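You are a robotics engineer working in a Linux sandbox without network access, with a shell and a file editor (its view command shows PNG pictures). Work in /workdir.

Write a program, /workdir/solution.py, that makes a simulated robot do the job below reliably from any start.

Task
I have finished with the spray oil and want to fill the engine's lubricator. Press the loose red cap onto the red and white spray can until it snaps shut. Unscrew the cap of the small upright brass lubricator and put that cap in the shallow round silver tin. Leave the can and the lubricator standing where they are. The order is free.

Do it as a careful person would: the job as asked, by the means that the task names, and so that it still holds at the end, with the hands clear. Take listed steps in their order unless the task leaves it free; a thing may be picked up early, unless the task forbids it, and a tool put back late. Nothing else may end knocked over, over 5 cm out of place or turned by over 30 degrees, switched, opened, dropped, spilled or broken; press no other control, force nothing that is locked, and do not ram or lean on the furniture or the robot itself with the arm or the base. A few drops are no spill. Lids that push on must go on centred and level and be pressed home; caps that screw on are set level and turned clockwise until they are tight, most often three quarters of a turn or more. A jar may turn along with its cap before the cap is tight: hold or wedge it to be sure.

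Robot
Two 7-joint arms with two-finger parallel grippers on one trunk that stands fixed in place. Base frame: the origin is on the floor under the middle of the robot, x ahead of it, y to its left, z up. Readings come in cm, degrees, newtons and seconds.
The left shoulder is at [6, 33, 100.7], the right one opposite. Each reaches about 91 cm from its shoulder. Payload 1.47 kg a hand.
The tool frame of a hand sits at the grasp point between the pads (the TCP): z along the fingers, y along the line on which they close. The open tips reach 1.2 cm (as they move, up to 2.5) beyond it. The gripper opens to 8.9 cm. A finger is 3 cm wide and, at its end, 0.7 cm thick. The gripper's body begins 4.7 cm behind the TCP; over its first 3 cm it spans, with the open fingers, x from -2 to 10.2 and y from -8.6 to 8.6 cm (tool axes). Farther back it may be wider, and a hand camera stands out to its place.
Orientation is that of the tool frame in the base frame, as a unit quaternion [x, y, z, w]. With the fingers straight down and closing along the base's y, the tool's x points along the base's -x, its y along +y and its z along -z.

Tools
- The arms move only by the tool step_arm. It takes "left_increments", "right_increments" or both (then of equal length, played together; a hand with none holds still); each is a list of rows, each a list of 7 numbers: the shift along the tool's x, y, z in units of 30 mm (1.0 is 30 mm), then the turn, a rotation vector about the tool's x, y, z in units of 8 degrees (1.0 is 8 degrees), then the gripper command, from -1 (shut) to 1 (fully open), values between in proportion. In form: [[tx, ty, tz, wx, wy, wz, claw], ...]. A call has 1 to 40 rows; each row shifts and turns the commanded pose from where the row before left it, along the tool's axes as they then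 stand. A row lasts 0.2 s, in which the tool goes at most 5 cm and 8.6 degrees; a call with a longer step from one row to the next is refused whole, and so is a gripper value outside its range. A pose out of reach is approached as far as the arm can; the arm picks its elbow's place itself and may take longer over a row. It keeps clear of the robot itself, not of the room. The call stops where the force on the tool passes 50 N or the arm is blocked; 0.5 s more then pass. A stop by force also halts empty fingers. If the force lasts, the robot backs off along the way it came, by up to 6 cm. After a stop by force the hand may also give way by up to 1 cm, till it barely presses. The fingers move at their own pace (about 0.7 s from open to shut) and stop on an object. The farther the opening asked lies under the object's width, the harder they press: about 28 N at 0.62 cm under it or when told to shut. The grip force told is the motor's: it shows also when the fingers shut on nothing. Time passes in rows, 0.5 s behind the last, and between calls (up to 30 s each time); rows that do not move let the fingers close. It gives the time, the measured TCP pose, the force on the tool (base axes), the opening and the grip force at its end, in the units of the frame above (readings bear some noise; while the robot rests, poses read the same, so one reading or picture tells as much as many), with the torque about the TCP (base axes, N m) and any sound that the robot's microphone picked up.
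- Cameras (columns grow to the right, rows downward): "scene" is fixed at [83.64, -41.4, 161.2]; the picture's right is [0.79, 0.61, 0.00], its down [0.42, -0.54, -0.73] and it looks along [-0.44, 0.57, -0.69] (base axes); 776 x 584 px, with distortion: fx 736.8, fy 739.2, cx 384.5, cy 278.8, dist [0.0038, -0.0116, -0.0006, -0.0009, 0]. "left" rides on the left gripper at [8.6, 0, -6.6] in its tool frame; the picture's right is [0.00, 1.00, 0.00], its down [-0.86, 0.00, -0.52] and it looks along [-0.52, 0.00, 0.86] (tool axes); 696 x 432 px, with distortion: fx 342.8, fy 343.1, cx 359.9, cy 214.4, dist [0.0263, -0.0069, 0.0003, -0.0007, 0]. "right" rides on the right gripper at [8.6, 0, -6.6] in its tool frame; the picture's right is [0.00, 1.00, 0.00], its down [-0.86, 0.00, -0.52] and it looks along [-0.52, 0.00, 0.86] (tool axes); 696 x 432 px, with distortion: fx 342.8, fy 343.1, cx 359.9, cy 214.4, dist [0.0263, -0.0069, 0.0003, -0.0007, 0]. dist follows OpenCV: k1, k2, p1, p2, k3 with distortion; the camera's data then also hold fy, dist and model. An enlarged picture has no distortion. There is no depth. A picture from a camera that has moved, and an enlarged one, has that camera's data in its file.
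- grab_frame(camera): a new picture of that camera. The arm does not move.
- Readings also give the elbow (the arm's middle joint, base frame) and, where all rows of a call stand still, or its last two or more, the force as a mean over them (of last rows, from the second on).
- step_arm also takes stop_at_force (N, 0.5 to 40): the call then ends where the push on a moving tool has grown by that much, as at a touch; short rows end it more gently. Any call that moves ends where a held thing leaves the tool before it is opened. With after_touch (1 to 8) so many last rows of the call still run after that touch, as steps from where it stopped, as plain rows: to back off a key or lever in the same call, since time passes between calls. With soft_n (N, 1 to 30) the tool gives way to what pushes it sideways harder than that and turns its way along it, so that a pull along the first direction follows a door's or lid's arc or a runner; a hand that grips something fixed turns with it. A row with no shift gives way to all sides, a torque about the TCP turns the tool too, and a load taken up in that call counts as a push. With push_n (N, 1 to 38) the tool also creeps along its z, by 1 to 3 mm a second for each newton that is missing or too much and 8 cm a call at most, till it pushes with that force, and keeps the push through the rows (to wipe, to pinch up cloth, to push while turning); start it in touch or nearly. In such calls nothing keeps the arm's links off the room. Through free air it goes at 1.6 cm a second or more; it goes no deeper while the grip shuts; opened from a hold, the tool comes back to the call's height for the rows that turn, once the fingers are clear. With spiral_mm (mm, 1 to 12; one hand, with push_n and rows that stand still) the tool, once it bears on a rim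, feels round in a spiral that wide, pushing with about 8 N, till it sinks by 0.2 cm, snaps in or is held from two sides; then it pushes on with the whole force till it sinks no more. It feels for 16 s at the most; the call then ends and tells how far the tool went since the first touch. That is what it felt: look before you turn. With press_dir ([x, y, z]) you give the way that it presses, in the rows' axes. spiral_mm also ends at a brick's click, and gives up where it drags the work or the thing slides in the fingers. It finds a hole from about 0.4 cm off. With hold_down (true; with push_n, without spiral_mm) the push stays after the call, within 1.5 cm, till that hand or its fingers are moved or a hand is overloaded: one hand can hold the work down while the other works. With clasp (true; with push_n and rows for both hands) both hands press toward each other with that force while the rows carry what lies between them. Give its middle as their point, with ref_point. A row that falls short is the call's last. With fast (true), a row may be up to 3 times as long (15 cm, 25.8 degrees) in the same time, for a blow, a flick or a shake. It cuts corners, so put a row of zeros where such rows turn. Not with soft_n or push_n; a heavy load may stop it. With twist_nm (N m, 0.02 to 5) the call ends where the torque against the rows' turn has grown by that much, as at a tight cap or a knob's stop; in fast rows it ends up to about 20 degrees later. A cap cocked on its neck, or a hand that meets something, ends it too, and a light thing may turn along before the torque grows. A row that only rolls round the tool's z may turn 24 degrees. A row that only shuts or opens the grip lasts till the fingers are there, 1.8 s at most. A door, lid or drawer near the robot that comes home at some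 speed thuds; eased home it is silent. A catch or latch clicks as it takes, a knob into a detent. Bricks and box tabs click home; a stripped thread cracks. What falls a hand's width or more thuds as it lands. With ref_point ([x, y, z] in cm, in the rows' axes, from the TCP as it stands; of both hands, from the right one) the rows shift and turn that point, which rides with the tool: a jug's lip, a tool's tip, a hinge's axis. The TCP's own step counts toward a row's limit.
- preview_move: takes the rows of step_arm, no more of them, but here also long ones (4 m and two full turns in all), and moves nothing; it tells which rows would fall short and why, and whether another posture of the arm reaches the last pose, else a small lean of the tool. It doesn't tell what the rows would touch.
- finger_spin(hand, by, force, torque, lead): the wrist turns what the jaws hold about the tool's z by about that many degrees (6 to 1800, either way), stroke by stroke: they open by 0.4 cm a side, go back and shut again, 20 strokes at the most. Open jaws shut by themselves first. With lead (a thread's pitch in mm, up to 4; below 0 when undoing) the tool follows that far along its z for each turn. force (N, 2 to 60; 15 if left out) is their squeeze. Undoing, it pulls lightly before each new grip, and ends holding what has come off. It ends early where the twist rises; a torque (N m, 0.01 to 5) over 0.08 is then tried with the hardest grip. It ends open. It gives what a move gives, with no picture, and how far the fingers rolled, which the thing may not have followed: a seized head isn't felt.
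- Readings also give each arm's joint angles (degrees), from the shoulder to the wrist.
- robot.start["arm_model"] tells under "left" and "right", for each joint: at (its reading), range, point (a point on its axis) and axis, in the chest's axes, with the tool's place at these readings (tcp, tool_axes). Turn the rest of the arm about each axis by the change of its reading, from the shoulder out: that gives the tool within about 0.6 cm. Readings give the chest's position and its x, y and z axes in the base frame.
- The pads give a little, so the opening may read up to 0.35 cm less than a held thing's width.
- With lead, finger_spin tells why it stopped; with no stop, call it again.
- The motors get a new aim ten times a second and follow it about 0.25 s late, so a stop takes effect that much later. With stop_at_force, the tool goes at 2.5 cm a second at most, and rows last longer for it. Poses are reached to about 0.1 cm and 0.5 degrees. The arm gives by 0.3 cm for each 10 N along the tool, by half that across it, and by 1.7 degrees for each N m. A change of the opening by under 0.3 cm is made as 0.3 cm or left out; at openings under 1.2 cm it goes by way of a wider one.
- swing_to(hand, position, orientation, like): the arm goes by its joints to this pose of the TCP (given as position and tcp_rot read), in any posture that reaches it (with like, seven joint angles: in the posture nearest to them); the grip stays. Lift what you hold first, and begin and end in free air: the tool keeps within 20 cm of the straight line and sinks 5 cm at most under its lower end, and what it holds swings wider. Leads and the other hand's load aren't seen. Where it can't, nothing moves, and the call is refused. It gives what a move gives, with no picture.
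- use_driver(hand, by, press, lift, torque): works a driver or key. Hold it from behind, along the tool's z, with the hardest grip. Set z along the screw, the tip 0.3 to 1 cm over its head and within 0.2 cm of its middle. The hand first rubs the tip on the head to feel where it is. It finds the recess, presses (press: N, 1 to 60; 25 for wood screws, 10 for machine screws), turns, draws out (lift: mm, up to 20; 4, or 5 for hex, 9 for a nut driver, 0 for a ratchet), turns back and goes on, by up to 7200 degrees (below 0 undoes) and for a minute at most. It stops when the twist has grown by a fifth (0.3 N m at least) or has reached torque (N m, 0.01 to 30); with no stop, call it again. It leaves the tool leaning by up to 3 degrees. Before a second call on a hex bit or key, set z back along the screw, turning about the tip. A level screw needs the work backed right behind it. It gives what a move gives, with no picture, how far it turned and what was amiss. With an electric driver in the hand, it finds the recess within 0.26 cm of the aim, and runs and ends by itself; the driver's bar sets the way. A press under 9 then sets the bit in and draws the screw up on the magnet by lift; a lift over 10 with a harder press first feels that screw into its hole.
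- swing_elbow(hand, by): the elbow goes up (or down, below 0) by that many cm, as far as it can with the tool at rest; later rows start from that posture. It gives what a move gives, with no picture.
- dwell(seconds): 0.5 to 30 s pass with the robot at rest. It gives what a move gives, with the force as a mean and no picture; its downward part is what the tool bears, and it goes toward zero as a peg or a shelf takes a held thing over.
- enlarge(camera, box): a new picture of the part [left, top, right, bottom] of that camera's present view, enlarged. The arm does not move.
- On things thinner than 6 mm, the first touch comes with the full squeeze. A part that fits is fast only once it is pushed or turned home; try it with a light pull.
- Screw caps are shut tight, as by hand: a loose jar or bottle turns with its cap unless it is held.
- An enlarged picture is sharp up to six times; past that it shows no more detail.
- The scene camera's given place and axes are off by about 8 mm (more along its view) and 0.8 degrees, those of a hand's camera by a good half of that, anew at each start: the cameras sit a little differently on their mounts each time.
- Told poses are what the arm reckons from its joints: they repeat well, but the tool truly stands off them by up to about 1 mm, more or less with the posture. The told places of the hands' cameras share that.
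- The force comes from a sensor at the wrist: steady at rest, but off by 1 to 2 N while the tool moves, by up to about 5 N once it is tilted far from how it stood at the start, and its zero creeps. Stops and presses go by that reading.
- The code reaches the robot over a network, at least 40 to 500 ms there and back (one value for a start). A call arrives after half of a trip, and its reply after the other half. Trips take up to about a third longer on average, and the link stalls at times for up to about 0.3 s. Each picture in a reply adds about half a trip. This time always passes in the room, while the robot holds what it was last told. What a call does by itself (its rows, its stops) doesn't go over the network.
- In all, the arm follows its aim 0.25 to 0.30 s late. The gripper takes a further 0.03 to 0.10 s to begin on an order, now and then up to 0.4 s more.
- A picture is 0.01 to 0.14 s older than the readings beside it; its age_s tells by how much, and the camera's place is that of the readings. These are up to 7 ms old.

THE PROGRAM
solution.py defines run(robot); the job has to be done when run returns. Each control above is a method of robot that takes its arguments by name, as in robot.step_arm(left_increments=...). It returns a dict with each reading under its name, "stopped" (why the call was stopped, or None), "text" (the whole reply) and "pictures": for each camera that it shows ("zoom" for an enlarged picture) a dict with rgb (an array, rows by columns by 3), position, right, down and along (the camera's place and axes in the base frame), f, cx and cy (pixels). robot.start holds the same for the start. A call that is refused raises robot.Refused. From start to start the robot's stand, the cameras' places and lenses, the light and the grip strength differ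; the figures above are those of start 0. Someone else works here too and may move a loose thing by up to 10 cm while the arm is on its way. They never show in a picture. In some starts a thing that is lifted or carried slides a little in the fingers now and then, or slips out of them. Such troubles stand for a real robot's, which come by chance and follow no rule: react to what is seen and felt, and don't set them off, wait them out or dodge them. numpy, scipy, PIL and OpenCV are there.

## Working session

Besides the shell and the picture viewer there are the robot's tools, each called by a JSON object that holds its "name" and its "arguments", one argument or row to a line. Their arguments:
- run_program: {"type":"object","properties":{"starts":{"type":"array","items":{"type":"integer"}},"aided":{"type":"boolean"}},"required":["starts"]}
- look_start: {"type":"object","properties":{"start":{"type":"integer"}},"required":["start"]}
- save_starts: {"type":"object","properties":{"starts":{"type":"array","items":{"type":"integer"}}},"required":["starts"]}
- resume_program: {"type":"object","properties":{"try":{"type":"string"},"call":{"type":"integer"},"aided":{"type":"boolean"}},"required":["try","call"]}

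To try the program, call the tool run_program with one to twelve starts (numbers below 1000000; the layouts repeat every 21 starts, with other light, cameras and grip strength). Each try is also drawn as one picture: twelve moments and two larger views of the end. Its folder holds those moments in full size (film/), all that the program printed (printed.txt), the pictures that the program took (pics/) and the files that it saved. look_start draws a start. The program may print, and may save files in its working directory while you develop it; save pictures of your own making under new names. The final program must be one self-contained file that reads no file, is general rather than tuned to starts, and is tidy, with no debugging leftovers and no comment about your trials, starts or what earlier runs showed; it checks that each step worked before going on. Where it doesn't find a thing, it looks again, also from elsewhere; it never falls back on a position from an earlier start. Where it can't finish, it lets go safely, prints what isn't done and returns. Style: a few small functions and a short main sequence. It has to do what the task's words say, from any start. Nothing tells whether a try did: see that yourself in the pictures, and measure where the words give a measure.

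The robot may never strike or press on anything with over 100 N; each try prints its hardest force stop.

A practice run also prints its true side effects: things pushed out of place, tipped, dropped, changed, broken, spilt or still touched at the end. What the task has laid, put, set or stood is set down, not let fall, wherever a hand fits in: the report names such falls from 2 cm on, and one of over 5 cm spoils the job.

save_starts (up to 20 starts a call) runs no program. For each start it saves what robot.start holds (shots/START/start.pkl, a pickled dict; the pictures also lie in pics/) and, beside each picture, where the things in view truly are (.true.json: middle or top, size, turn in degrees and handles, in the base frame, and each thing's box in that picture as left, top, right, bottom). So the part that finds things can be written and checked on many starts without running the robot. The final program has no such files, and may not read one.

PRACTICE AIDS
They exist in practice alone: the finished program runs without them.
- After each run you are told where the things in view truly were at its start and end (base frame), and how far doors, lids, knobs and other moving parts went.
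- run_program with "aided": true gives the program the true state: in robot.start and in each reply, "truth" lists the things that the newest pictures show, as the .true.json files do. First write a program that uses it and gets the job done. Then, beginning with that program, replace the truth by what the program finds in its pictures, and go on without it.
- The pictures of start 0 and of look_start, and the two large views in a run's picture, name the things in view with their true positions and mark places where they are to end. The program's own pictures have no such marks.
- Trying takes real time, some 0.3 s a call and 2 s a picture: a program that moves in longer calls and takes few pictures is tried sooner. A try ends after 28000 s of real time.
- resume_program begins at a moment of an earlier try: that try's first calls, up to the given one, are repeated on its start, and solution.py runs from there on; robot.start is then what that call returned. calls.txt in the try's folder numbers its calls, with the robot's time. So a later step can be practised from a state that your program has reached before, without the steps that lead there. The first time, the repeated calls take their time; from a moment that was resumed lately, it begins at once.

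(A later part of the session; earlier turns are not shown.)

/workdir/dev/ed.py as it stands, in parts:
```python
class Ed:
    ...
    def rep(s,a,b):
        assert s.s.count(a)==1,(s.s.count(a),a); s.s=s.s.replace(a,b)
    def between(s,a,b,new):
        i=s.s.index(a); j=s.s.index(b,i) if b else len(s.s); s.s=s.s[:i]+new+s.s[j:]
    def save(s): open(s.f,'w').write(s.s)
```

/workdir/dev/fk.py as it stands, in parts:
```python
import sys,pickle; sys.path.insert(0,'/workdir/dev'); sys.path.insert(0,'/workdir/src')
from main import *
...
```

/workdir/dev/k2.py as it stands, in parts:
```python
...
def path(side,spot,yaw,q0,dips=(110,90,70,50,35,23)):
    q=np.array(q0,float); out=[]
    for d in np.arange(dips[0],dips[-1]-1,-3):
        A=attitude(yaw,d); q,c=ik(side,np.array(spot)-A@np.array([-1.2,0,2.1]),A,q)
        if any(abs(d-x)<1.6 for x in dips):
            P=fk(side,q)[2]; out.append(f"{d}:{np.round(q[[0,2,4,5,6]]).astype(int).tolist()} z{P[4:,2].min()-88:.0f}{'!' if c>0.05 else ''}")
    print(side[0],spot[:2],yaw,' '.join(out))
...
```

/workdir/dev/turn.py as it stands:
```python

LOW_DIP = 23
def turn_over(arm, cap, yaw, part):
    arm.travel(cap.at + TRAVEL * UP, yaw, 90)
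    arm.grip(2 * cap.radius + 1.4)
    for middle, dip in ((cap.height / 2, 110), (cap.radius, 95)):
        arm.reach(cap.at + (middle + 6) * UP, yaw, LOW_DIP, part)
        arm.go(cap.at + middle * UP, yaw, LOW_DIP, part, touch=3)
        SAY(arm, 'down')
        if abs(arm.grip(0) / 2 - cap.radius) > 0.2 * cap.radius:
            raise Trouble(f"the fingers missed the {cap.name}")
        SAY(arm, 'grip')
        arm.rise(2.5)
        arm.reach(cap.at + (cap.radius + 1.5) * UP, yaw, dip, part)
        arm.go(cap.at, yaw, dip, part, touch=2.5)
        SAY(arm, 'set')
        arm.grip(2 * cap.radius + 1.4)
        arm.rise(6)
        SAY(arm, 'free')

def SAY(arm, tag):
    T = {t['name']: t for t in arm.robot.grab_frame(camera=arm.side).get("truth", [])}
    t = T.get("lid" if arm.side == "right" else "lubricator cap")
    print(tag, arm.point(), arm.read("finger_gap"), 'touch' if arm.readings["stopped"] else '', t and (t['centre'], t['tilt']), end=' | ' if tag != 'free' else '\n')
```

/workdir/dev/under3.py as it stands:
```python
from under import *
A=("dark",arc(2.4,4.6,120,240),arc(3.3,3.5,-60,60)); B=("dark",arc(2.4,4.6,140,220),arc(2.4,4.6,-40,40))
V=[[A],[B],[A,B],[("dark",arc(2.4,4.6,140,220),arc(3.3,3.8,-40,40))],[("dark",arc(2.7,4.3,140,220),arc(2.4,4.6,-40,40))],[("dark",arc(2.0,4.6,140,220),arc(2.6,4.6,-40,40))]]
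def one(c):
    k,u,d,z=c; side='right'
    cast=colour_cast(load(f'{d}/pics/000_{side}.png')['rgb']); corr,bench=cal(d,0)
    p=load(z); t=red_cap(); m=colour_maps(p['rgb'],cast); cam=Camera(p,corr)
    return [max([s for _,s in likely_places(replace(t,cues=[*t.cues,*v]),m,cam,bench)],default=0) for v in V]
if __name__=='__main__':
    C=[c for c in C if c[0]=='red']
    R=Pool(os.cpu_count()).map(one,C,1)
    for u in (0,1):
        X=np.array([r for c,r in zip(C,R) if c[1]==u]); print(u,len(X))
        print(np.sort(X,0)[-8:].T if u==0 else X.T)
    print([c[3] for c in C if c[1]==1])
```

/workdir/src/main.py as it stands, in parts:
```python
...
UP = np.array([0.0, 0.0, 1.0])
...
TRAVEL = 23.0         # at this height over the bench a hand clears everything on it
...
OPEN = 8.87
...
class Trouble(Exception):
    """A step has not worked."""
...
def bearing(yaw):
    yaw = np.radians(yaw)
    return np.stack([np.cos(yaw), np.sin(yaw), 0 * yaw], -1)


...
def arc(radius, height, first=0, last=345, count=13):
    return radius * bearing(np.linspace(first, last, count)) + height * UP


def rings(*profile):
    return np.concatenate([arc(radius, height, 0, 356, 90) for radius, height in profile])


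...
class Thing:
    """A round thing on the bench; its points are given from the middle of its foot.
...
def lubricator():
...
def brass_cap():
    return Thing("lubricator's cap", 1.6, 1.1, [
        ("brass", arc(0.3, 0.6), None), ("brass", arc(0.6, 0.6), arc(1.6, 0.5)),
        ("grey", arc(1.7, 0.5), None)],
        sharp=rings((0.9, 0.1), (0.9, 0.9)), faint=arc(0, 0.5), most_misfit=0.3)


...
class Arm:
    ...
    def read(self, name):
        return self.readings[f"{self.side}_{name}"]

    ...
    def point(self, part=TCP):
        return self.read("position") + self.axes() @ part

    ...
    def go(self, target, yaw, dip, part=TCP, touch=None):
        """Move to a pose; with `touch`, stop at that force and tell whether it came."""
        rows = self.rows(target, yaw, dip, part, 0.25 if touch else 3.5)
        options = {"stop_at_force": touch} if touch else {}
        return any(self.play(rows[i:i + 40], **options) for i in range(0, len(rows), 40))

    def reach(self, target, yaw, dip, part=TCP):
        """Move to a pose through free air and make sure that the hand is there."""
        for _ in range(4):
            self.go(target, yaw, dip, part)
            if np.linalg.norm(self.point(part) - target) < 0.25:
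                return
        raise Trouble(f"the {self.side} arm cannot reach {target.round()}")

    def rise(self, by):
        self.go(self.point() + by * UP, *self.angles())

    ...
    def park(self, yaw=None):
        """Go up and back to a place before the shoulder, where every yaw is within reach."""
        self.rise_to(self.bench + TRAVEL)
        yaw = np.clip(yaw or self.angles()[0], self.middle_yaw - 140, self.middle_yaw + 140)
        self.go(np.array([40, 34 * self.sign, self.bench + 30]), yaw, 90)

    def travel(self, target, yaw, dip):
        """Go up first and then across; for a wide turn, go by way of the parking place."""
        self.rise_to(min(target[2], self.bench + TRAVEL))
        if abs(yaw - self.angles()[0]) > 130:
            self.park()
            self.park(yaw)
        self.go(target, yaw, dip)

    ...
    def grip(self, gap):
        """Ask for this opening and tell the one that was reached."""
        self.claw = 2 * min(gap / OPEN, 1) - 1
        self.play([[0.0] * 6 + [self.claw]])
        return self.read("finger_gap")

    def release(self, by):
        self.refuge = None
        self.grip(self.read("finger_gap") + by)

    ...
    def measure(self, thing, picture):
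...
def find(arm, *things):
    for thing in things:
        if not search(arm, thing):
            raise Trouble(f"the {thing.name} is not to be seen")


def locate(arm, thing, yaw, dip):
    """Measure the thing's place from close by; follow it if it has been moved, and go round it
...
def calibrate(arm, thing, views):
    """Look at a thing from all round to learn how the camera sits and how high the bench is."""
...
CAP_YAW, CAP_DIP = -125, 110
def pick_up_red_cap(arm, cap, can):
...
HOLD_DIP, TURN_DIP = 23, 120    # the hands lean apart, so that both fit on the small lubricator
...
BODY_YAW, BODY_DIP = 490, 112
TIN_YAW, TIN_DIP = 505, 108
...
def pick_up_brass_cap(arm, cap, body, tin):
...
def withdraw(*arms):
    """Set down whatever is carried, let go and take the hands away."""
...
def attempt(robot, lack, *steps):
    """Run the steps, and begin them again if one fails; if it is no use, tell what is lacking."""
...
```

View /workdir/m.png

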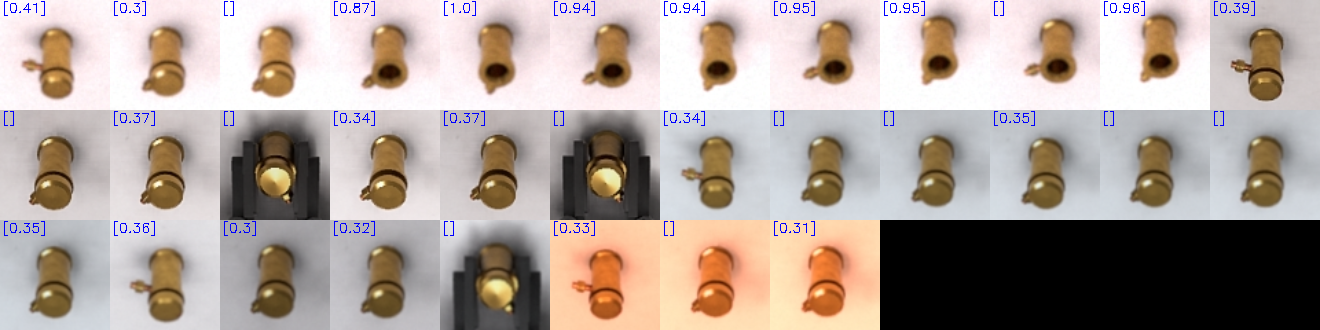

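```bash
cd /workdir && python3 dev/under3.py
```

```text
0 69
[[0.61 0.62 0.62 0.67 0.69 0.71 0.72 0.77]
 [0.33 0.34 0.35 0.35 0.36 0.37 0.38 0.4 ]
 [0.   0.   0.   0.   0.   0.   0.   0.  ]
 [0.66 0.67 0.67 0.71 0.76 0.76 0.77 0.78]
 [0.46 0.46 0.47 0.47 0.47 0.48 0.48 0.49]
 [0.32 0.32 0.32 0.33 0.33 0.34 0.36 0.38]]
1 5
[[1.   1.   1.   0.74 0.9 ]
 [0.61 0.62 0.66 0.61 0.83]
 [0.61 0.62 0.66 0.44 0.74]
 [1.   1.   1.   1.   0.94]
 [0.61 0.62 0.65 0.59 0.81]
 [1.   0.99 1.   0.74 0.93]]
['runs/044_start0/pics/069_zoom.png', 'runs/044_start1/pics/072_zoom.png', 'runs/044_start50/pics/069_zoom.png', 'runs/039_start5/pics/084_zoom.png', 'runs/039_start5/pics/100_zoom.png']
```

```bash
cd /workdir && sed -n 228,240p runs/041_start0/calls.txt && cat dev/ed.py && cat > dev/x10.py <<'EOF'

def SAY(arm, tag):
    T = {t['name']: t for c in (arm.side, "scene") for t in arm.robot.grab_frame(camera=c).get("truth", [])}
    t = T.get("lid" if arm.side == "right" else "lubricator cap")
    print(tag, arm.point(), arm.read("finger_gap"), 'touch' if arm.readings["stopped"] else '', t and (t['centre'], t['tilt']), np.round(arm.read("joint angles")))

def run(robot):
    np.set_printoptions(precision=1, suppress=True, linewidth=200)
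    R = dict(robot.start); R.update(robot.dwell(seconds=0.5)); robot.start.update(R)
    robot.start["pictures"] = {s: robot.grab_frame(camera=s)["pictures"][s] for s in ("left", "right")}
    a, right = Arm(robot, "left", R), Arm(robot, "right", R)
    withdraw(a, right)
    body, cap = lubricator(), replace(brass_cap(), radius=1.0)
    find(a, body)
    calibrate(a, body, [(195, 120), (230, 90), (340, 70), (400, 90), (BODY_YAW, BODY_DIP)])
    find(a, cap)
    for i in range(2):
        locate(a, cap, TIN_YAW, TIN_DIP)
        print(cap.at)
        turn_over(a, cap, 302, np.array([-1.2, 0, 2.15]))
EOF
cat src/main.py dev/turn.py dev/x10.py src/dbg.py > solution.py
```

```text
228 300.8 s step_arm
229 302.2 s step_arm
230 304.1 s step_arm
231 308.6 s step_arm
232 310.7 s step_arm
233 313.3 s dwell
234 313.3 s grab_frame
235 313.4 s grab_frame
236 314.5 s step_arm
237 316.2 s step_arm
238 319.0 s step_arm
239 320.9 s step_arm
240 321.7 s step_arm
class Ed:
    def __init__(s,f='src/main.py'): s.f=f; s.s=open(f).read()
    def rep(s,a,b):
        assert s.s.count(a)==1,(s.s.count(a),a); s.s=s.s.replace(a,b)
    def between(s,a,b,new):
        i=s.s.index(a); j=s.s.index(b,i) if b else len(s.s); s.s=s.s[:i]+new+s.s[j:]
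    def save(s): open(s.f,'w').write(s.s)
```

{"name": "resume_program", "arguments": {
  "try": "041_start0",
  "call": 233,
  "aided": true
}}

```text
start 0: the program crashed; ended at 355 s after 28 calls; force stops 0; side effects: brass oiler/cap tipped; picture: runs/045_start0/film.png
truly, at the start (base frame, cm): penetrating oil can middle [57.5, -5.0, 96.1], turned -90.0 degrees; brass lubricator middle [57.5, 14.4, 89.7], turned -90.0 degrees; lid middle [59.0, -17.0, 90.3], turned -90.0 degrees; lubricator cap middle [57.5, 15.0, 91.8], turned -90.0 degrees
truly, at the end (base frame, cm): penetrating oil can middle [57.6, -5.0, 96.1], turned -90.0 degrees; brass lubricator middle [58.0, 14.4, 89.7], turned -97.0 degrees; lubricator cap middle [59.8, 26.8, 88.5], turned 136.0 degrees; lid middle [57.6, -5.0, 103.3], turned -91.0 degrees; nut tin middle [69.5, 21.0, 88.8], turned -90.0 degrees; second connecting rod middle [75.3, 31.1, 89.0], turned -76.0 degrees; strap cap middle [76.0, 7.0, 89.7], turned -119.0 degrees; second big end cap middle [74.5, 34.3, 88.8], turned -76.0 degrees; connecting rod middle [71.5, 1.5, 89.0], turned -119.0 degrees; crankshaft middle [75.0, 3.5, 89.9], turned -119.0 degrees; red parts tray middle [77.0, 35.0, 90.5], turned -90.0 degrees; big end nut middle [73.5, 0.3, 90.0], turned -119.0 degrees; eccentric rod middle [78.9, 5.4, 89.7], turned -119.0 degrees; bare eccentric middle [80.5, 29.0, 89.0], turned -40.0 degrees; astern strap cap middle [76.0, 38.8, 88.8], turned -16.0 degrees; big end cap middle [74.4, -0.1, 89.3], turned -119.0 degrees
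Traceback (most recent call last):
  File "solution.py", line 791, in run
    _run(robot)
    ~~~~^^^^^^^
  File "solution.py", line 743, in run
    calibrate(a, body, [(195, 120), (230, 90), (340, 70), (400, 90), (BODY_YAW, BODY_DIP)])
    ~~~~~~~~~^^^^^^^^^^^^^^^^^^^^^^^^^^^^^^^^^^^^^^^^^^^^^^^^^^^^^^^^^^^^^^^^^^^^^^^^^^^^^^
  File "solution.py", line 446, in calibrate
    raise Trouble(f"the views of the {thing.name} do not agree")
<run_path>.Trouble: the views of the lubricator do not agree
```

```bash
cd /workdir && cat > dev/mkres.py <<'EOF'
"""mkres.py RUNDIR script... : solution.py for a resume, with that try's calibrations in CAL"""
import sys,re,numpy as np
d=sys.argv[1]; log=open(d+'/log.txt').read()
C=[[list(map(float,x.split())) for x in m] for m in re.findall(r'CAL \[(.*?)\] \S+ \[(.*?)\]',log)]
src=open('src/main.py').read()+''.join(open(f).read() for f in sys.argv[2:])+open('src/dbg.py').read()+f'\nCAL={C}\n'
open('solution.py','w').write(src)
EOF
python3 - <<'EOF'
import sys; sys.path.insert(0,'/workdir/dev')
from ed import Ed
e=Ed('/workdir/dev/x10.py')
e.rep("""    find(a, body)
    calibrate(a, body, [(195, 120), (230, 90), (340, 70), (400, 90), (BODY_YAW, BODY_DIP)])
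""","""    body.at, a.correction = map(np.array, CAL[1]); a.bench = body.at[2]
""")
e.save()
EOF
python3 dev/mkres.py runs/041_start0 dev/turn.py dev/x10.py; tail -1 solution.py
```

```text
CAL=[[[58.92, -16.9, 88.08], [0.05, 0.29, -0.73, -0.03, 0.09, -0.03]], [[57.68, 14.93, 87.99], [0.4, -0.48, 0.22, 0.3, 0.52, 0.33]]]
```

{"name": "resume_program", "arguments": {
  "try": "041_start0",
  "call": 233,
  "aided": true
}}

```text
start 0: the program ran to its end; ended at 462 s after 98 calls; force stops 0; side effects: brass oiler/cap tipped; picture: runs/046_start0/film.png
truly, at the start (base frame, cm): penetrating oil can middle [57.5, -5.0, 96.1], turned -90.0 degrees; brass lubricator middle [57.5, 14.4, 89.7], turned -90.0 degrees; lid middle [59.0, -17.0, 90.3], turned -90.0 degrees; lubricator cap middle [57.5, 15.0, 91.8], turned -90.0 degrees
truly, at the end (base frame, cm): penetrating oil can middle [57.6, -5.0, 96.1], turned -90.0 degrees; brass lubricator middle [58.0, 14.4, 89.7], turned -97.0 degrees; lubricator cap middle [60.3, 26.2, 88.5], turned 140.0 degrees; nut tin middle [69.5, 21.0, 88.8], turned -90.0 degrees; second big end nut middle [73.9, 33.3, 88.9], turned -76.0 degrees; second connecting rod middle [75.3, 31.1, 89.0], turned -76.0 degrees; second big end cap middle [74.5, 34.3, 88.8], turned -76.0 degrees; red parts tray middle [77.0, 35.0, 90.5], turned -90.0 degrees; bare eccentric middle [80.5, 29.0, 89.0], turned -40.0 degrees; astern strap cap middle [76.0, 38.8, 88.8], turned -16.0 degrees; astern eccentric rod middle [78.5, 36.7, 89.2], turned -16.0 degrees; ahead eccentric rod middle [79.2, 37.3, 88.8], turned 71.0 degrees; strap cap middle [76.0, 7.0, 89.7], turned -119.0 degrees; steel eccentric middle [80.0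, 40.5, 89.1], turned -104.0 degrees; ahead strap cap middle [80.0, 40.5, 88.8], turned 71.0 degrees; eccentric rod middle [78.9, 5.4, 89.7], turned -119.0 degrees
[59.9 26.8 88. ]
down [59.1 28.2 90.5] 3.4  ([59.8, 26.8, 88.5], 180) [ 100.  -39. -106.  130.   63.   31. -130.]
grip [59.1 28.2 90.5] 2.01  ([59.9, 26.9, 88.5], 176) [ 100.  -39. -106.  130.   63.   31. -130.]
set [61.  25.3 90.9] 2.01 touch ([60.0, 26.9, 89.3], 92) [ 160.  -41. -131.   81.  -40.   90.  -25.]
free [60.9 25.1 96.9] 3.4  ([60.0, 26.9, 89.0], 90) [ 160.  -39. -128.   75.  -39.   98.  -27.]
down [59.1 28.1 90.9] 3.4  ([60.0, 26.9, 89.0], 90) [ 91. -69. -98. 136.  -1.  14. -84.]
grip [59.2 28.1 90.9] 2.01  ([59.9, 26.8, 89.0], 90) [ 91. -69. -98. 136.  -1.  14. -84.]
set [60.6 25.6 90.7] 2.01 touch ([59.9, 26.8, 88.7], 18) [ 147.  -31. -128.   98.  -29.   69.  -31.]
free [60.6 25.6 96.7] 3.37  ([60.0, 26.5, 88.5], 0) [ 145.  -28. -125.   92.  -27.   77.  -32.]
[60.2 26.5 88. ]
down [59.4 27.8 90.6] 3.37  ([60.0, 26.5, 88.5], 0) [ 110.  -27. -119.  129.   75.   41. -135.]
grip [59.4 27.8 90.5] 2.01  ([60.1, 26.6, 88.5], 0) [ 110.  -27. -119.  129.   75.   41. -135.]
set [61.2 24.9 90.9] 2.01 touch ([60.2, 26.5, 89.3], 87) [ 161.  -41. -132.   80.  -40.   90.  -25.]
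free [61.2 24.8 96.9] 3.37  ([60.4, 26.6, 89.0], 90) [ 162.  -39. -129.   73.  -39.   99.  -27.]
down [59.5 27.7 90.8] 3.37  ([60.4, 26.6, 89.0], 90) [ 92. -69. -98. 135.  -2.  14. -84.]
grip [59.4 27.7 90.8] 2.01  ([60.2, 26.5, 89.0], 90) [ 92. -69. -98. 135.  -2.  14. -84.]
set [60.9 25.3 90.7] 2.01 touch ([60.2, 26.4, 88.7], 162) [ 148.  -31. -129.   97.  -29.   69.  -30.]
free [61.  25.3 96.7] 3.4  ([60.3, 26.2, 88.5], 176) [ 147.  -29. -126.   91.  -26.   77.  -32.]
```

```bash
cd /workdir && for d in runs/03[0-9]_* runs/04[0-3]_*; do if grep -q "injected\|slipped" $d/printed.txt 2>/dev/null; then echo "$d: $(grep -v '^Trouble: injected' $d/printed.txt | cut -c1-70 | head -5 | tr '\n' ';')"; fi; done
```

```text
runs/034_start0: [-0.8  0.8  0. ] [56.7, -5.2, 103.5] 9;
runs/034_start1: [-1.1 -0.3  0. ] [58.2, 2.0, 103.2] 29;Trouble: the red cap is not to be seen;Trouble: the red cap is not to be seen;Trouble: the red cap is not to be seen;Trouble: the red cap is not to be seen;
runs/034_start2: [-0.7 -1.1  0. ] [62.1, -5.5, 103.4] 6;
runs/034_start4: [-0.5  1.   0. ] [57.5, 0.0, 103.4] 0;
runs/034_start5: [-0.2 -1.1  0. ] [64.6, -4.3, 103.3] 34;Trouble: the red cap is not to be seen;Trouble: the red cap is not to be seen;Trouble: the red cap is not to be seen;Trouble: the red cap is not to be seen;
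runs/035_start1: [-1.1 -0.3  0. ] [57.5, 0.0, 103.4] 0;
runs/035_start5: [-0.2 -1.1  0. ] [62.5, -6.0, 103.5] 11;
runs/035_start7: [0.6 0.5 0. ] [56.9, -0.3, 103.4] 6;
runs/035_start8: [-0.1  0.9  0. ] [62.5, -5.0, 103.4] 0;
runs/039_start0: right [ 58.  -8. 111.] ([58.9, -16.6, 90.3], 0);left [ 68.  21. 100.] ([58.9, 24.1, 88.3], 180);
runs/039_start1: right [ 58.  -3. 111.] ([60.6, -11.6, 90.3], 0);left [58. 20. 98.] ([57.6, 20.1, 91.9], 0);Trouble: the lubricator is no longer where it was;
runs/039_start2: right [ 64. -17. 101.] ([64.0, -17.0, 90.3], 0);left [74. 21. 97.] None;Trouble: the fingers missed the lubricator's cap;Trouble: the fingers missed the lubricator's cap;Trouble: the left arm cannot reach [63. 16. 93.];
runs/039_start3: right [ 59. -17. 111.] ([58.9, -17.3, 90.3], 0);left [57. 15. 98.] ([57.5, 15.2, 91.9], 0);
runs/039_start4: right [ 59. -12. 101.] ([59.0, -11.9, 90.3], 0);left [69. 26. 97.] ([67.6, 28.3, 89.1], 90);
runs/039_start5: right [ 63.  -5. 111.] ([46.4, -10.4, 90.3], 180);Trouble: the red cap does not come down on the can's shoulder;Trouble: the red cap does not come down on the can's shoulder;Trouble: the red cap does not come down on the can's shoulder;Trouble: the red cap is not seen on the can;
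runs/039_start6: right [ 58.  -5. 111.] ([58.6, -13.6, 90.3], 180);Trouble: the red cap cannot be measured;Trouble: the red cap cannot be measured;Trouble: the red cap cannot be measured;Trouble: the red cap cannot be measured;
runs/039_start7: right [ 59. -12. 105.] ([59.0, -12.0, 90.3], 0);Trouble: the lubricator is no longer where it was;Trouble: the lubricator is no longer where it was;Trouble: the lubricator is no longer where it was;Trouble: the lubricator is no longer where it was;
runs/039_start8: right [ 63.  -5. 111.] ([61.2, -23.0, 90.3], 0);left [75. 21. 97.] ([74.2, 20.7, 88.6], 0);
runs/039_start9: right [ 57.  -5. 109.] ([58.5, -3.3, 103.3], 28);Trouble: the red cap is not seen on the can;Trouble: the red cap is not seen on the can;Trouble: the red cap is not seen on the can;Trouble: the red cap is not seen on the can;
runs/041_start0: left [71. 19. 95.] ([60.2, 26.2, 88.5], 180);
runs/041_start1: left [62. 27. 94.] ([57.8, 20.6, 92.0], 1);Trouble: the lubricator is not to be seen;Trouble: the lubricator is not to be seen;Trouble: the lubricator is not to be seen;Trouble: the lubricator is not to be seen;
runs/041_start2: left [74. 21. 94.] ([79.0, 18.0, 88.3], 180);
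runs/041_start3: Trouble: a thing has slipped out of the fingers;left [61. 22. 94.] ([57.5, 15.3, 91.9], 0);
runs/041_start4: left [73. 24. 94.] ([68.4, 27.4, 88.6], 176);
runs/041_start5: left [74. 20. 95.] ([66.7, 26.8, 88.5], 180);
runs/041_start6: left [61. 22. 94.] ([57.6, 15.2, 91.9], 0);
runs/041_start7: left [73. 24. 94.] ([67.4, 25.9, 88.6], 176);
runs/041_start8: left [78. 18. 94.] ([72.3, 20.8, 89.1], 103);
runs/042_start27: Trouble: a thing has slipped out of the fingers;Trouble: a thing has slipped out of the fingers;Trouble: a thing has slipped out of the fingers;
```

```bash
cd /workdir && cp src/main.py src/main_v4b.py && python3 - <<'EOF'
import sys; sys.path.insert(0,'dev')
from ed import Ed
e=Ed()
e.rep('''    and is only measured where it runs along `sharp`.
    """''','''    and is only measured where it runs along `sharp`. A cap meets the cues in `underside` when
    it lies upside down, and is turned over with its middle at the point `pinch` of the hand.
    """''')
e.rep('''    faint: np.ndarray = None
''','''    faint: np.ndarray = None
    underside: list = None
    pinch: tuple = None
''')
e.rep('''        faint=rings((3.23, 0)))
''','''        faint=rings((3.23, 0)), pinch=(0, 0, 0.4),
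        underside=[("dark", arc(2.0, 4.6, 140, 220), arc(2.6, 4.6, -40, 40))])
''')
e.between('def brass_cap():','def silver_tin','''def brass_cap():
    thread = arc(0.75, 0.92, -60, 60)
    return Thing("lubricator's cap", 1.0, 1.1, [
        ("brass", arc(0.3, 0.6), None), ("brass", arc(0.6, 0.6), arc(1.6, 0.5)),
        ("grey", arc(1.7, 0.5), None)],
        sharp=rings((0.9, 0.1), (0.9, 0.9)), faint=arc(0, 0.5), pinch=(-1.2, 0, 2.15),
        underside=[("dim", thread, arc(0.4, 1.1, -60, 60)), ("dim", thread, arc(0.9, 0.7, -60, 60)),
                   ("brass", arc(1, 0.35, -60, 60), None)], most_misfit=0.3)


''')
e.rep('''# ---------------------------------------------------------------- the spray can
''','''# ---------------------------------------------------------------- handling caps

LOW_DIP = 23    # the flattest that a hand can come in over the bench


def withdraw(*arms):
    """Set down whatever is carried, let go and take the hands away."""
    for arm in arms:
        if arm.refuge and arm.read("finger_gap") > 0.5:
            place, yaw, dip = arm.refuge
            arm.travel(place + TRAVEL * UP, yaw, dip)
            arm.go(place, yaw, dip, touch=3)
        arm.release(2)
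        arm.park()


def turn_over(arm, cap):
    """Stand a cap on its other face by two quarter turns, each with a new grip from the side."""
    yaw, gap = 180 + 122 * arm.sign, 2 * cap.radius + 1.4
    locate(arm, cap, yaw, 95)
    arm.grip(gap)
    for middle, dip in ((cap.height / 2, 110), (cap.radius, 95)):
        arm.reach(cap.at + (middle + 6) * UP, yaw, LOW_DIP, cap.pinch)
        arm.go(cap.at + middle * UP, yaw, LOW_DIP, cap.pinch, touch=3)
        if abs(arm.grip(0) / 2 - cap.radius) > 0.2 * cap.radius:
            raise Trouble(f"the fingers missed the {cap.name}")
        arm.rise(2.5)
        arm.reach(cap.at + (cap.radius + 1.5) * UP, yaw, dip, cap.pinch)
        arm.go(cap.at, yaw, dip, cap.pinch, touch=2.5)
        arm.grip(gap)
        arm.rise(6)


def take_upright(arm, cap, view, pick_up, free_place):
    """Pick a cap up; one that has fallen upside down is first turned over at the free place."""
    underside = replace(cap, cues=[*cap.cues, *cap.underside])
    for turns in range(3):
        picture, _ = locate(arm, cap, *view)
        upside_down = arm.measure(underside, picture)
        pick_up()
        if not upside_down or turns == 2:
            return
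        cap.at, arm.refuge = free_place, (free_place, *view)
        withdraw(arm)
        turn_over(arm, cap)


# ---------------------------------------------------------------- the spray can
''')
e.between('def withdraw(*arms):\n    """Set down whatever is carried, let go and take the hands away."""\n    for arm in arms:\n        if arm.refuge and arm.read("finger_gap") > 0.5:\n            place, yaw, dip = arm.refuge\n            arm.travel(place + TRAVEL * UP, yaw, dip)\n            arm.go(place, yaw, dip, touch=3)\n        arm.release(2)\n        arm.park()\n\n\ndef attempt','def attempt(','')
e.rep('''    arm.grip(OPEN)
    locate(arm, cap, CAP_YAW, CAP_DIP)
    spot, yaw''','''    arm.grip(OPEN)
    spot, yaw''')
e.rep('''        pick_up_red_cap(arm, cap, can)
        put_red''','''        take_upright(arm, cap, (CAP_YAW, CAP_DIP), partial(pick_up_red_cap, arm, cap, can),
                     can.at + 14 * bearing(-90))
        put_red''')
e.rep('''        pick_up_brass_cap(left, cap, body, tin)
    elif''','''        take_upright(left, cap, (TIN_YAW, TIN_DIP),
                     partial(pick_up_brass_cap, left, cap, body, tin), body.at + 8 * bearing(65))
    elif''')
e.rep('''HOLD_DIP, TURN_DIP = 23, 120    # the hands lean apart, so that both fit on the small lubricator
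STROKE = 22                     # the turning hand swings this far to either side''','''TURN_DIP = 120    # the turning hand leans away from the holding one, so that both fit
STROKE = 22       # the turning hand swings this far to either side''')
e.s=e.s.replace('HOLD_DIP','LOW_DIP')
e.save()
EOF
grep -n "def withdraw" src/main.py; awk 'length>100' src/main.py; grep -n "radius" src/main.py | head -30; python3 -m pyflakes src/main.py 2>&1 | head
```

```text
473:def withdraw(*arms):
53:def arc(radius, height, first=0, last=345, count=13):
54:    return radius * bearing(np.linspace(first, last, count)) + height * UP
58:    return np.concatenate([arc(radius, height, 0, 356, 90) for radius, height in profile])
65:    return np.linalg.norm(spine[:, None] - nearest, axis=-1).min() - can.radius
80:    radius: float
111:    pipe = [arc(radius, along)[:, ::-1] + 2.59 * UP
112:            for radius, along in ((0.15, 2.15), (0.32, 1.85), (0.32, 1.4))]
213:        same = apart(places, places[scores.argmax()]) < 1.5 * thing.radius
221:    shell = place + rings((thing.radius + 0.5, -0.3), (thing.radius + 0.5, thing.height + 0.3))
391:            corners = wide.pixels(rough + rings((thing.radius + 3, 0), (thing.radius + 3, 4)))
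486:    yaw, gap = 180 + 122 * arm.sign, 2 * cap.radius + 1.4
489:    for middle, dip in ((cap.height / 2, 110), (cap.radius, 95)):
492:        if abs(arm.grip(0) / 2 - cap.radius) > 0.2 * cap.radius:
495:        arm.reach(cap.at + (cap.radius + 1.5) * UP, yaw, dip, cap.pinch)
570:    skirt = ("red", arc(can.radius, CAN_SHOULDER + 1.5, -50, 50), None)
670:        return min(2.5, *(apart(tips, other.at).min() - other.radius for other in (body, tin)))
python3.13: No module named pyflakes
```

```bash
cd /workdir && cat > dev/x11.py <<'EOF'

_real_run = run
def run(robot):
    global lubricator, brass_cap, silver_tin
    np.set_printoptions(precision=1, suppress=True, linewidth=200)
    robot.start.update(robot.dwell(seconds=0.5))
    robot.start["pictures"] = {s: robot.grab_frame(camera=s)["pictures"][s] for s in ("left", "right")}
    init = Arm.__init__
    def _init(s, robot, side, R):
        init(s, robot, side, R)
        k = side == "left"
        if len(CAL) > k and (PHASE == "brass" or not k):
            s.correction, s.bench = np.array(CAL[k][1]), CAL[k][0][2]
        if PHASE == "brass": s.heard = "snap"
    Arm.__init__ = _init
    if PHASE == "brass":
        at = np.array(CAL[1][0]); L, B, T = lubricator(), brass_cap(), silver_tin()
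        L.at, B.at, T.at = at, at + (12, 6, 0), at + (12, 6, 0)
        lubricator, brass_cap, silver_tin = (lambda: L), (lambda: B), (lambda: T)
        globals()["cap_the_can"] = lambda arm, cap, can: None
    else:
        globals()["open_the_lubricator"] = lambda *a: None
    _real_run(robot)
EOF
echo 'PHASE="brass"' > dev/pb.py; echo 'PHASE="red"' > dev/pr.py
grep -n dwell runs/039_start5/calls.txt runs/039_start6/calls.txt runs/041_start4/calls.txt runs/041_start7/calls.txt
python3 dev/mkres.py runs/039_start5 dev/x11.py dev/pr.py; tail -1 solution.py
```

```text
runs/039_start5/calls.txt:43:43 58.7 s dwell
runs/039_start5/calls.txt:426:426 716.5 s dwell
runs/039_start6/calls.txt:43:43 65.9 s dwell
runs/039_start6/calls.txt:443:443 880.7 s dwell
runs/041_start4/calls.txt:233:233 311.9 s dwell
runs/041_start7/calls.txt:230:230 303.6 s dwell
CAL=[[[63.97, -17.02, 87.99], [0.03, 0.27, 1.15, -0.18, -0.07, -0.1]], [[62.57, 15.1, 88.01], [0.34, 0.09, 0.86, -0.35, -0.21, -0.18]]]
```

{"name": "resume_program", "arguments": {
  "try": "039_start5",
  "call": 43
}}

```text
start 5: the program ran to its end; ended at 505 s after 206 calls; force stops 0; side effects: none; picture: runs/047_start5/film.png
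truly, at the start (base frame, cm): penetrating oil can middle [62.5, -5.0, 96.1], turned -90.0 degrees; brass lubricator middle [62.5, 14.4, 89.7], turned -90.0 degrees; lubricator cap middle [62.5, 15.0, 91.8], turned -90.0 degrees
truly, at the end (base frame, cm): penetrating oil can middle [62.6, -4.9, 96.1], turned -90.0 degrees; brass lubricator middle [62.5, 14.4, 89.7], turned -90.0 degrees; lubricator cap middle [62.5, 15.0, 91.8], turned -90.0 degrees; lid middle [62.6, -4.9, 103.3], turned 68.0 degrees
truly, parts that move: pump strap liner turns from 0 (shut) to 360 (open) degrees: 0 at the start, 0 to 0 on the way, 0 at the end
Trouble: the red cap cannot be measured
```

```bash
cd /workdir && grep -n "measure\|turn_over\|pick_up\|withdraw" runs/047_start5/log.txt | cut -c1-150 | head -90
```

```text
1:61 withdraw l n1 [ 40.  34. 118.] [205.  90.] F[-0.2, 0.2, 0.0] Mz0.0 g8.89 J-135   
2:62 withdraw l n1 [ 40.1  34.  118. ] [205.  90.] F[-0.2, 0.1, 0.2] Mz0.0 g8.89 J-135   
3:63 withdraw r n1 [ 62.5  -5.  111. ] [-125.  110.] F[-0.1, -0.1, 0.0] Mz0.01 g8.86 J140   
4:66 withdraw r n11 [ 40.  -34.  117.9] [-125.   90.] F[0.0, 0.1, -0.5] Mz-0.01 g8.86 J138   
9:   measure spray can [1.0, 0.36] True [62.6 -4.8 88. ] 72 misfit 0.002
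11:   measure red cap [0.71] False None 0 misfit 0.296
12:   measure red cap [0.46] False None 0 misfit 0.155
14:   measure red cap [0.69] True [ 46.6 -10.7  88. ] 60 misfit 0.084
19:   measure spray can [1.0] True [62.5 -5.  88. ] 285 misfit 0.006
21:   measure red cap [1.0] False [ 46.6 -10.7  88. ] 60 misfit 0.101
27:   measure red cap [0.69] True [ 46.6 -10.7  88. ] 281 misfit 0.085
31:   measure red cap [1.0] True [ 46.3 -10.   88. ] 146 misfit 0.094
32:   measure red cap [0.89] True [ 46.3 -10.   88. ] 110 misfit 0.094
33:144 pick_up_red_cap r n1 [ 48.5 -16.2 111.1] [-70. 110.] F[-0.3, -0.3, -0.3] Mz-0.01 g8.86 J85   
34:146 pick_up_red_cap r n8 [ 46.3 -10.  111. ] [-125.  110.] F[-0.4, -0.2, -0.3] Mz0.0 g8.86 J158   
35:148 pick_up_red_cap r n5 [ 46.2 -10.1  96.4] [-125.  110.] F[-0.2, -0.4, -0.1] Mz0.01 g8.86 J152   
36:154 pick_up_red_cap r n20 [ 46.2 -10.1  91.5] [-125.  110.] F[-0.3, -0.3, -0.3] Mz0.01 g8.86 J147   
37:155 pick_up_red_cap r n1 [ 46.3 -10.1  91.6] [-125.  110.] F[-0.3, -0.2, 0.3] Mz0.0 g5.88 J147   
38:157 withdraw r n6 [ 46.4 -10.1 110.9] [-125.  110.] F[-0.2, -0.4, -0.6] Mz0.01 g5.88 J158   
39:159 withdraw r n6 [ 62.5 -19.  110.9] [-125.  110.] F[-0.2, -0.4, -0.4] Mz0.01 g5.88 J122   
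40:168 withdraw r n40 [ 62.4 -19.2 101. ] [-125.  110.] F[-0.3, -0.1, -0.5] Mz0.0 g5.88 J116   
41:176 withdraw r n40 [ 62.3 -19.3  91.6] [-125.  110.] F[-0.3, -0.2, 0.1] Mz0.01 g5.88 J107 STOP stopped in row 40 (right hand): the force on the too
42:178 withdraw r n1 [ 62.3 -19.3  91.6] [-125.  110.] F[-0.3, -0.2, -0.4] Mz0.0 g7.91 J107   
43:180 withdraw r n6 [ 62.2 -19.4 111. ] [-125.  110.] F[-0.2, -0.3, -0.5] Mz0.0 g7.91 J123   
44:182 withdraw r n8 [ 40.1 -33.9 117.9] [-125.   90.] F[-0.5, -0.2, -0.3] Mz-0.02 g7.91 J142   
48:   measure red cap [0.69] False [ 62.5 -19.   88. ] 146 misfit 0.109
50:   measure red cap [1.0] True [ 62.6 -19.5  88. ] 35 misfit 0.070
54:   measure red cap [0.59] False [ 62.6 -19.5  88. ] 35 misfit 0.102
58:   measure red cap [1.0] True [ 62.6 -19.5  88. ] 208 misfit 0.067
62:   measure red cap [0.39] False [ 62.6 -19.5  88. ] 208 misfit 0.091
66:   measure red cap [1.0] True [ 62.6 -19.5  88. ] 285 misfit 0.072
70:   measure red cap [0.6] False [ 62.6 -19.5  88. ] 285 misfit 0.104
74:   measure red cap [1.0] True [ 62.6 -19.5  88. ] -13 misfit 0.072
79:   measure red cap [1.0] False [ 62.6 -19.5  88. ] -13 misfit 0.106
84:   measure red cap [1.0] True [ 62.6 -19.5  88. ] 47 misfit 0.071
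86:   measure red cap [1.0] False [ 62.6 -19.5  88. ] 47 misfit 0.118
88:   measure red cap [1.0] True [ 62.6 -19.5  88. ] 41 misfit 0.071
89:319 withdraw l n1 [ 40.  34. 118.] [205.  90.] F[-0.9, 0.3, 0.7] Mz0.0 g8.89 J-134   
90:320 withdraw l n1 [ 40.  34. 118.] [205.  90.] F[-0.7, 0.3, 0.5] Mz0.0 g8.89 J-134   
91:321 withdraw r n1 [ 48. -18. 120.] [165. 100.] F[0.0, 0.0, -0.4] Mz0.0 g8.89 J-103   
92:323 withdraw r n6 [ 40. -34. 118.] [155.  90.] F[0.0, 0.2, -0.6] Mz0.0 g8.89 J-96   
94:   measure spray can [1.0, 0.37] True [62.6 -4.8 88. ] 143 misfit 0.007
96:   measure red cap [1.0] True [ 62.6 -19.5  88. ] 287 misfit 0.073
101:   measure spray can [1.0] True [62.5 -5.  88. ] 146 misfit 0.004
103:   measure red cap [1.0] True [ 62.4 -19.1  88. ] -1 misfit 0.090
104:   measure red cap [0.67] True [ 62.4 -19.1  88. ] 15 misfit 0.090
105:349 pick_up_red_cap r n1 [ 59.2 -24.1 111. ] [-125.  110.] F[-0.3, 0.3, -0.1] Mz-0.01 g8.89 J123   
106:350 pick_up_red_cap r n2 [ 62.4 -19.1 111. ] [-125.  110.] F[-0.1, -0.2, 0.1] Mz0.02 g8.89 J124   
107:353 pick_up_red_cap r n5 [ 62.4 -19.   96.6] [-125.  110.] F[0.0, 0.2, -0.5] Mz0.0 g8.89 J116   
108:358 pick_up_red_cap r n21 [ 62.2 -19.1  91.5] [-125.  110.] F[0.0, -0.1, -0.1] Mz0.02 g8.89 J111   
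109:360 pick_up_red_cap r n1 [ 62.2 -19.2  91.7] [-125.  110.] F[0.1, 0.3, 2.1] Mz0.01 g5.84 J111   
110:362 withdraw r n6 [ 62.2 -19.1 110.8] [-125.  110.] F[0.0, -0.2, -0.7] Mz0.01 g5.84 J125   
111:362 withdraw r n1 [ 62.5 -19.1 111.1] [-125.  110.] F[-0.2, 0.2, -0.5] Mz-0.01 g5.84 J125   
112:371 withdraw r n40 [ 62.6 -18.9 101.3] [-125.  110.] F[0.0, 0.0, -0.3] Mz0.02 g5.84 J120   
113:380 withdraw r n40 [ 62.7 -18.8  91.7] [-125.  110.] F[-0.3, -0.9, 1.7] Mz0.02 g5.84 J112   
114:381 withdraw r n13 [ 62.7 -18.8  91.7] [-125.  110.] F[-0.1, -0.2, 0.3] Mz0.02 g5.84 J112 STOP stopped in row 3 (right hand): the force on the too
115:382 withdraw r n1 [ 62.7 -18.8  91.7] [-125.  110.] F[-0.1, -0.2, -0.5] Mz0.01 g7.88 J112   
116:385 withdraw r n6 [ 62.6 -18.9 110.8] [-125.  110.] F[-0.2, 0.2, -0.5] Mz0.0 g7.88 J125   
117:387 withdraw r n9 [ 40.  -33.9 118.1] [-125.   90.] F[-0.3, 0.1, -0.3] Mz0.0 g7.88 J138   
121:   measure red cap [0.69] False [ 62.5 -19.   88. ] -1 misfit 0.107
123:   measure red cap [1.0] True [ 63. -19.  88.] 288 misfit 0.073
127:   measure red cap [0.82] True [ 62.3 -19.   88. ] 16 misfit 0.095
128:415 turn_over r n1 [ 63.  -19.1 111.1] [ 3. 95.] F[-0.4, 0.0, -0.3] Mz-0.01 g7.88 J-3   
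129:420 turn_over r n19 [ 62.  -19.2  96.5] [58. 23.] F[-0.3, -0.3, -0.4] Mz0.02 g7.88 J-90   
130:426 turn_over r n25 [ 62.  -19.3  90.6] [58. 23.] F[0.2, -0.1, -0.4] Mz0.08 g7.88 J-96   
131:427 turn_over r n1 [ 62.  -19.4  90.6] [58. 23.] F[-0.1, -0.3, 0.0] Mz0.04 g5.88 J-96   
132:428 turn_over r n1 [ 61.9 -19.3  93.1] [58. 23.] F[-0.1, -0.2, -0.8] Mz0.05 g5.88 J-93   
133:432 turn_over r n13 [ 62.4 -19.   93.2] [ 58. 110.] F[-0.3, -0.2, -0.3] Mz0.0 g5.88 J-23   
134:434 turn_over r n20 [ 62.4 -18.9  92.2] [ 58. 110.] F[-0.3, -0.2, 0.0] Mz0.03 g5.88 J-21 STOP stopped in row 6 (right hand): the force on the tool
135:435 turn_over r n1 [ 62.4 -18.9  92.2] [ 58. 110.] F[-0.3, -0.1, -0.6] Mz0.0 g8.01 J-21   
136:436 turn_over r n2 [ 62.4 -18.9  98.2] [ 58. 110.] F[0.0, 0.0, -1.0] Mz0.01 g8.01 J-24   
137:440 turn_over r n13 [ 62.  -19.3  97.4] [58. 23.] F[0.0, -0.4, -0.6] Mz0.06 g8.01 J-50   
138:445 turn_over r n24 [ 62.  -19.2  91.4] [58. 23.] F[-0.3, -0.1, -0.5] Mz0.02 g8.01 J-55   
139:447 turn_over r n1 [ 62.  -19.2  91.4] [58. 23.] F[-0.3, -0.1, -0.2] Mz0.01 g5.81 J-55   
140:448 turn_over r n1 [ 62.  -19.2  93.9] [58. 23.] F[-0.3, -0.2, -0.6] Mz0.03 g5.81 J-53   
141:450 turn_over r n11 [ 62.3 -18.9  93.2] [58. 95.] F[-0.2, 0.1, -0.2] Mz-0.01 g5.81 J-22   
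142:453 turn_over r n20 [ 62.4 -18.9  91.9] [58. 95.] F[-0.5, -0.1, -0.3] Mz0.0 g5.81 J-22 STOP stopped in row 7 (right hand): the force on the tool c
143:454 turn_over r n1 [ 62.4 -18.9  91.9] [58. 95.] F[-0.3, 0.0, -0.5] Mz0.01 g8.05 J-22   
144:455 turn_over r n2 [ 62.3 -18.9  97.9] [58. 95.] F[-0.4, -0.2, -0.8] Mz0.0 g8.05 J-24   
149:   measure red cap [1.0] True [ 62.3 -19.   88. ] 285 misfit 0.006
150:   measure red cap [] False [ 62.4 -19.1  88. ] 15 misfit 0.006
151:470 pick_up_red_cap r n1 [ 58.9 -23.6 111. ] [-125.  110.] F[-0.6, -0.4, -0.5] Mz-0.01 g8.86 J94   
152:471 pick_up_red_cap r n2 [ 62.4 -19.1 111. ] [-125.  110.] F[-0.5, -0.6, -0.5] Mz0.0 g8.86 J102   
153:473 pick_up_red_cap r n5 [ 62.4 -18.9  96.4] [-125.  110.] F[-0.3, -0.2, -0.5] Mz0.0 g8.86 J93   
154:478 pick_up_red_cap r n20 [ 62.2 -19.   91.6] [-125.  110.] F[-0.5, -0.1, -0.9] Mz0.0 g8.86 J91   
155:480 pick_up_red_cap r n1 [ 62.2 -19.   91.7] [-125.  110.] F[-1.0, 0.2, 2.0] Mz-0.01 g5.88 J91   
164:   measure spray can [1.0] True [62.6 -4.9 88. ] 289 misfit 0.004
165:497 withdraw l n1 [ 40.  34. 118.] [205.  90.] F[-0.9, 0.6, 0.7] Mz0.0 g8.89 J-134   
166:498 withdraw l n1 [ 40.  34. 118.] [205.  90.] F[-0.8, 0.7, 0.4] Mz0.0 g8.89 J-134   
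167:499 withdraw r n1 [ 58.7 -10.4 110.9] [-125.  110.] F[-0.1, 0.0, -0.9] Mz0.0 g8.89 J110  snap 
```

```bash
cd /workdir && python3 - <<'EOF'
import sys; sys.path.insert(0,'dev')
from ed import Ed
e=Ed()
e.rep('''    locate(arm, cap, yaw, 95)
    arm.grip(gap)''','''    arm.travel(cap.at + TRAVEL * UP, yaw, 90)
    arm.grip(gap)''')
e.rep('''        withdraw(arm)
        turn_over(arm, cap)''','''        withdraw(arm)
        locate(arm, cap, *view)
        turn_over(arm, cap)''')
e.rep('''arc(2.6, 4.6, -40, 40))])''','''arc(2.6, 4.6, -40, 40))], most_misfit=0.16)''')
e.save()
EOF
awk 'length>100' src/main.py; python3 dev/mkres.py runs/039_start6 dev/x11.py dev/pr.py; tail -1 solution.py
```

```text
CAL=[[[59.03, -16.97, 88.03], [0.17, 0.13, -0.23, 0.03, 0.2, 0.05]], [[57.44, 15.07, 87.9], [-0.25, 0.22, -0.08, -0.03, -0.29, -0.02]]]
```

{"name": "resume_program", "arguments": {
  "try": "039_start6",
  "call": 43
}}

```text
start 6: the program ran to its end; ended at 537 s after 207 calls; force stops 0; side effects: none; picture: runs/048_start6/film.png
truly, at the start (base frame, cm): penetrating oil can middle [57.5, -5.0, 96.1], turned -90.0 degrees; brass lubricator middle [57.5, 14.4, 89.7], turned -90.0 degrees; lid middle [59.0, -17.0, 90.3], turned -90.0 degrees; lubricator cap middle [57.5, 15.0, 91.8], turned -90.0 degrees
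truly, at the end (base frame, cm): penetrating oil can middle [57.5, -5.0, 96.1], turned -90.0 degrees; brass lubricator middle [57.5, 14.4, 89.7], turned -90.0 degrees; lid middle [57.5, -5.0, 103.3], turned 135.0 degrees; lubricator cap middle [57.5, 15.0, 91.8], turned -90.0 degrees; 5 BA spanner middle [70.0, -38.0, 88.1], turned -20.0 degrees; 7 BA spanner middle [70.5, -41.5, 88.1], turned -8.0 degrees; nut tin middle [69.5, 21.0, 88.8], turned -90.0 degrees; brass pump eccentric middle [71.0, -23.6, 89.0], turned 60.0 degrees; pump strap cap middle [71.0, -23.5, 88.4], turned -124.0 degrees
truly, parts that move: pump strap liner turns from 0 (shut) to 360 (open) degrees: 0 at the start, 0 to 0 on the way, 0 at the end
Trouble: a thing has slipped out of the fingers
Trouble: a thing has slipped out of the fingers
Trouble: a thing has slipped out of the fingers
```

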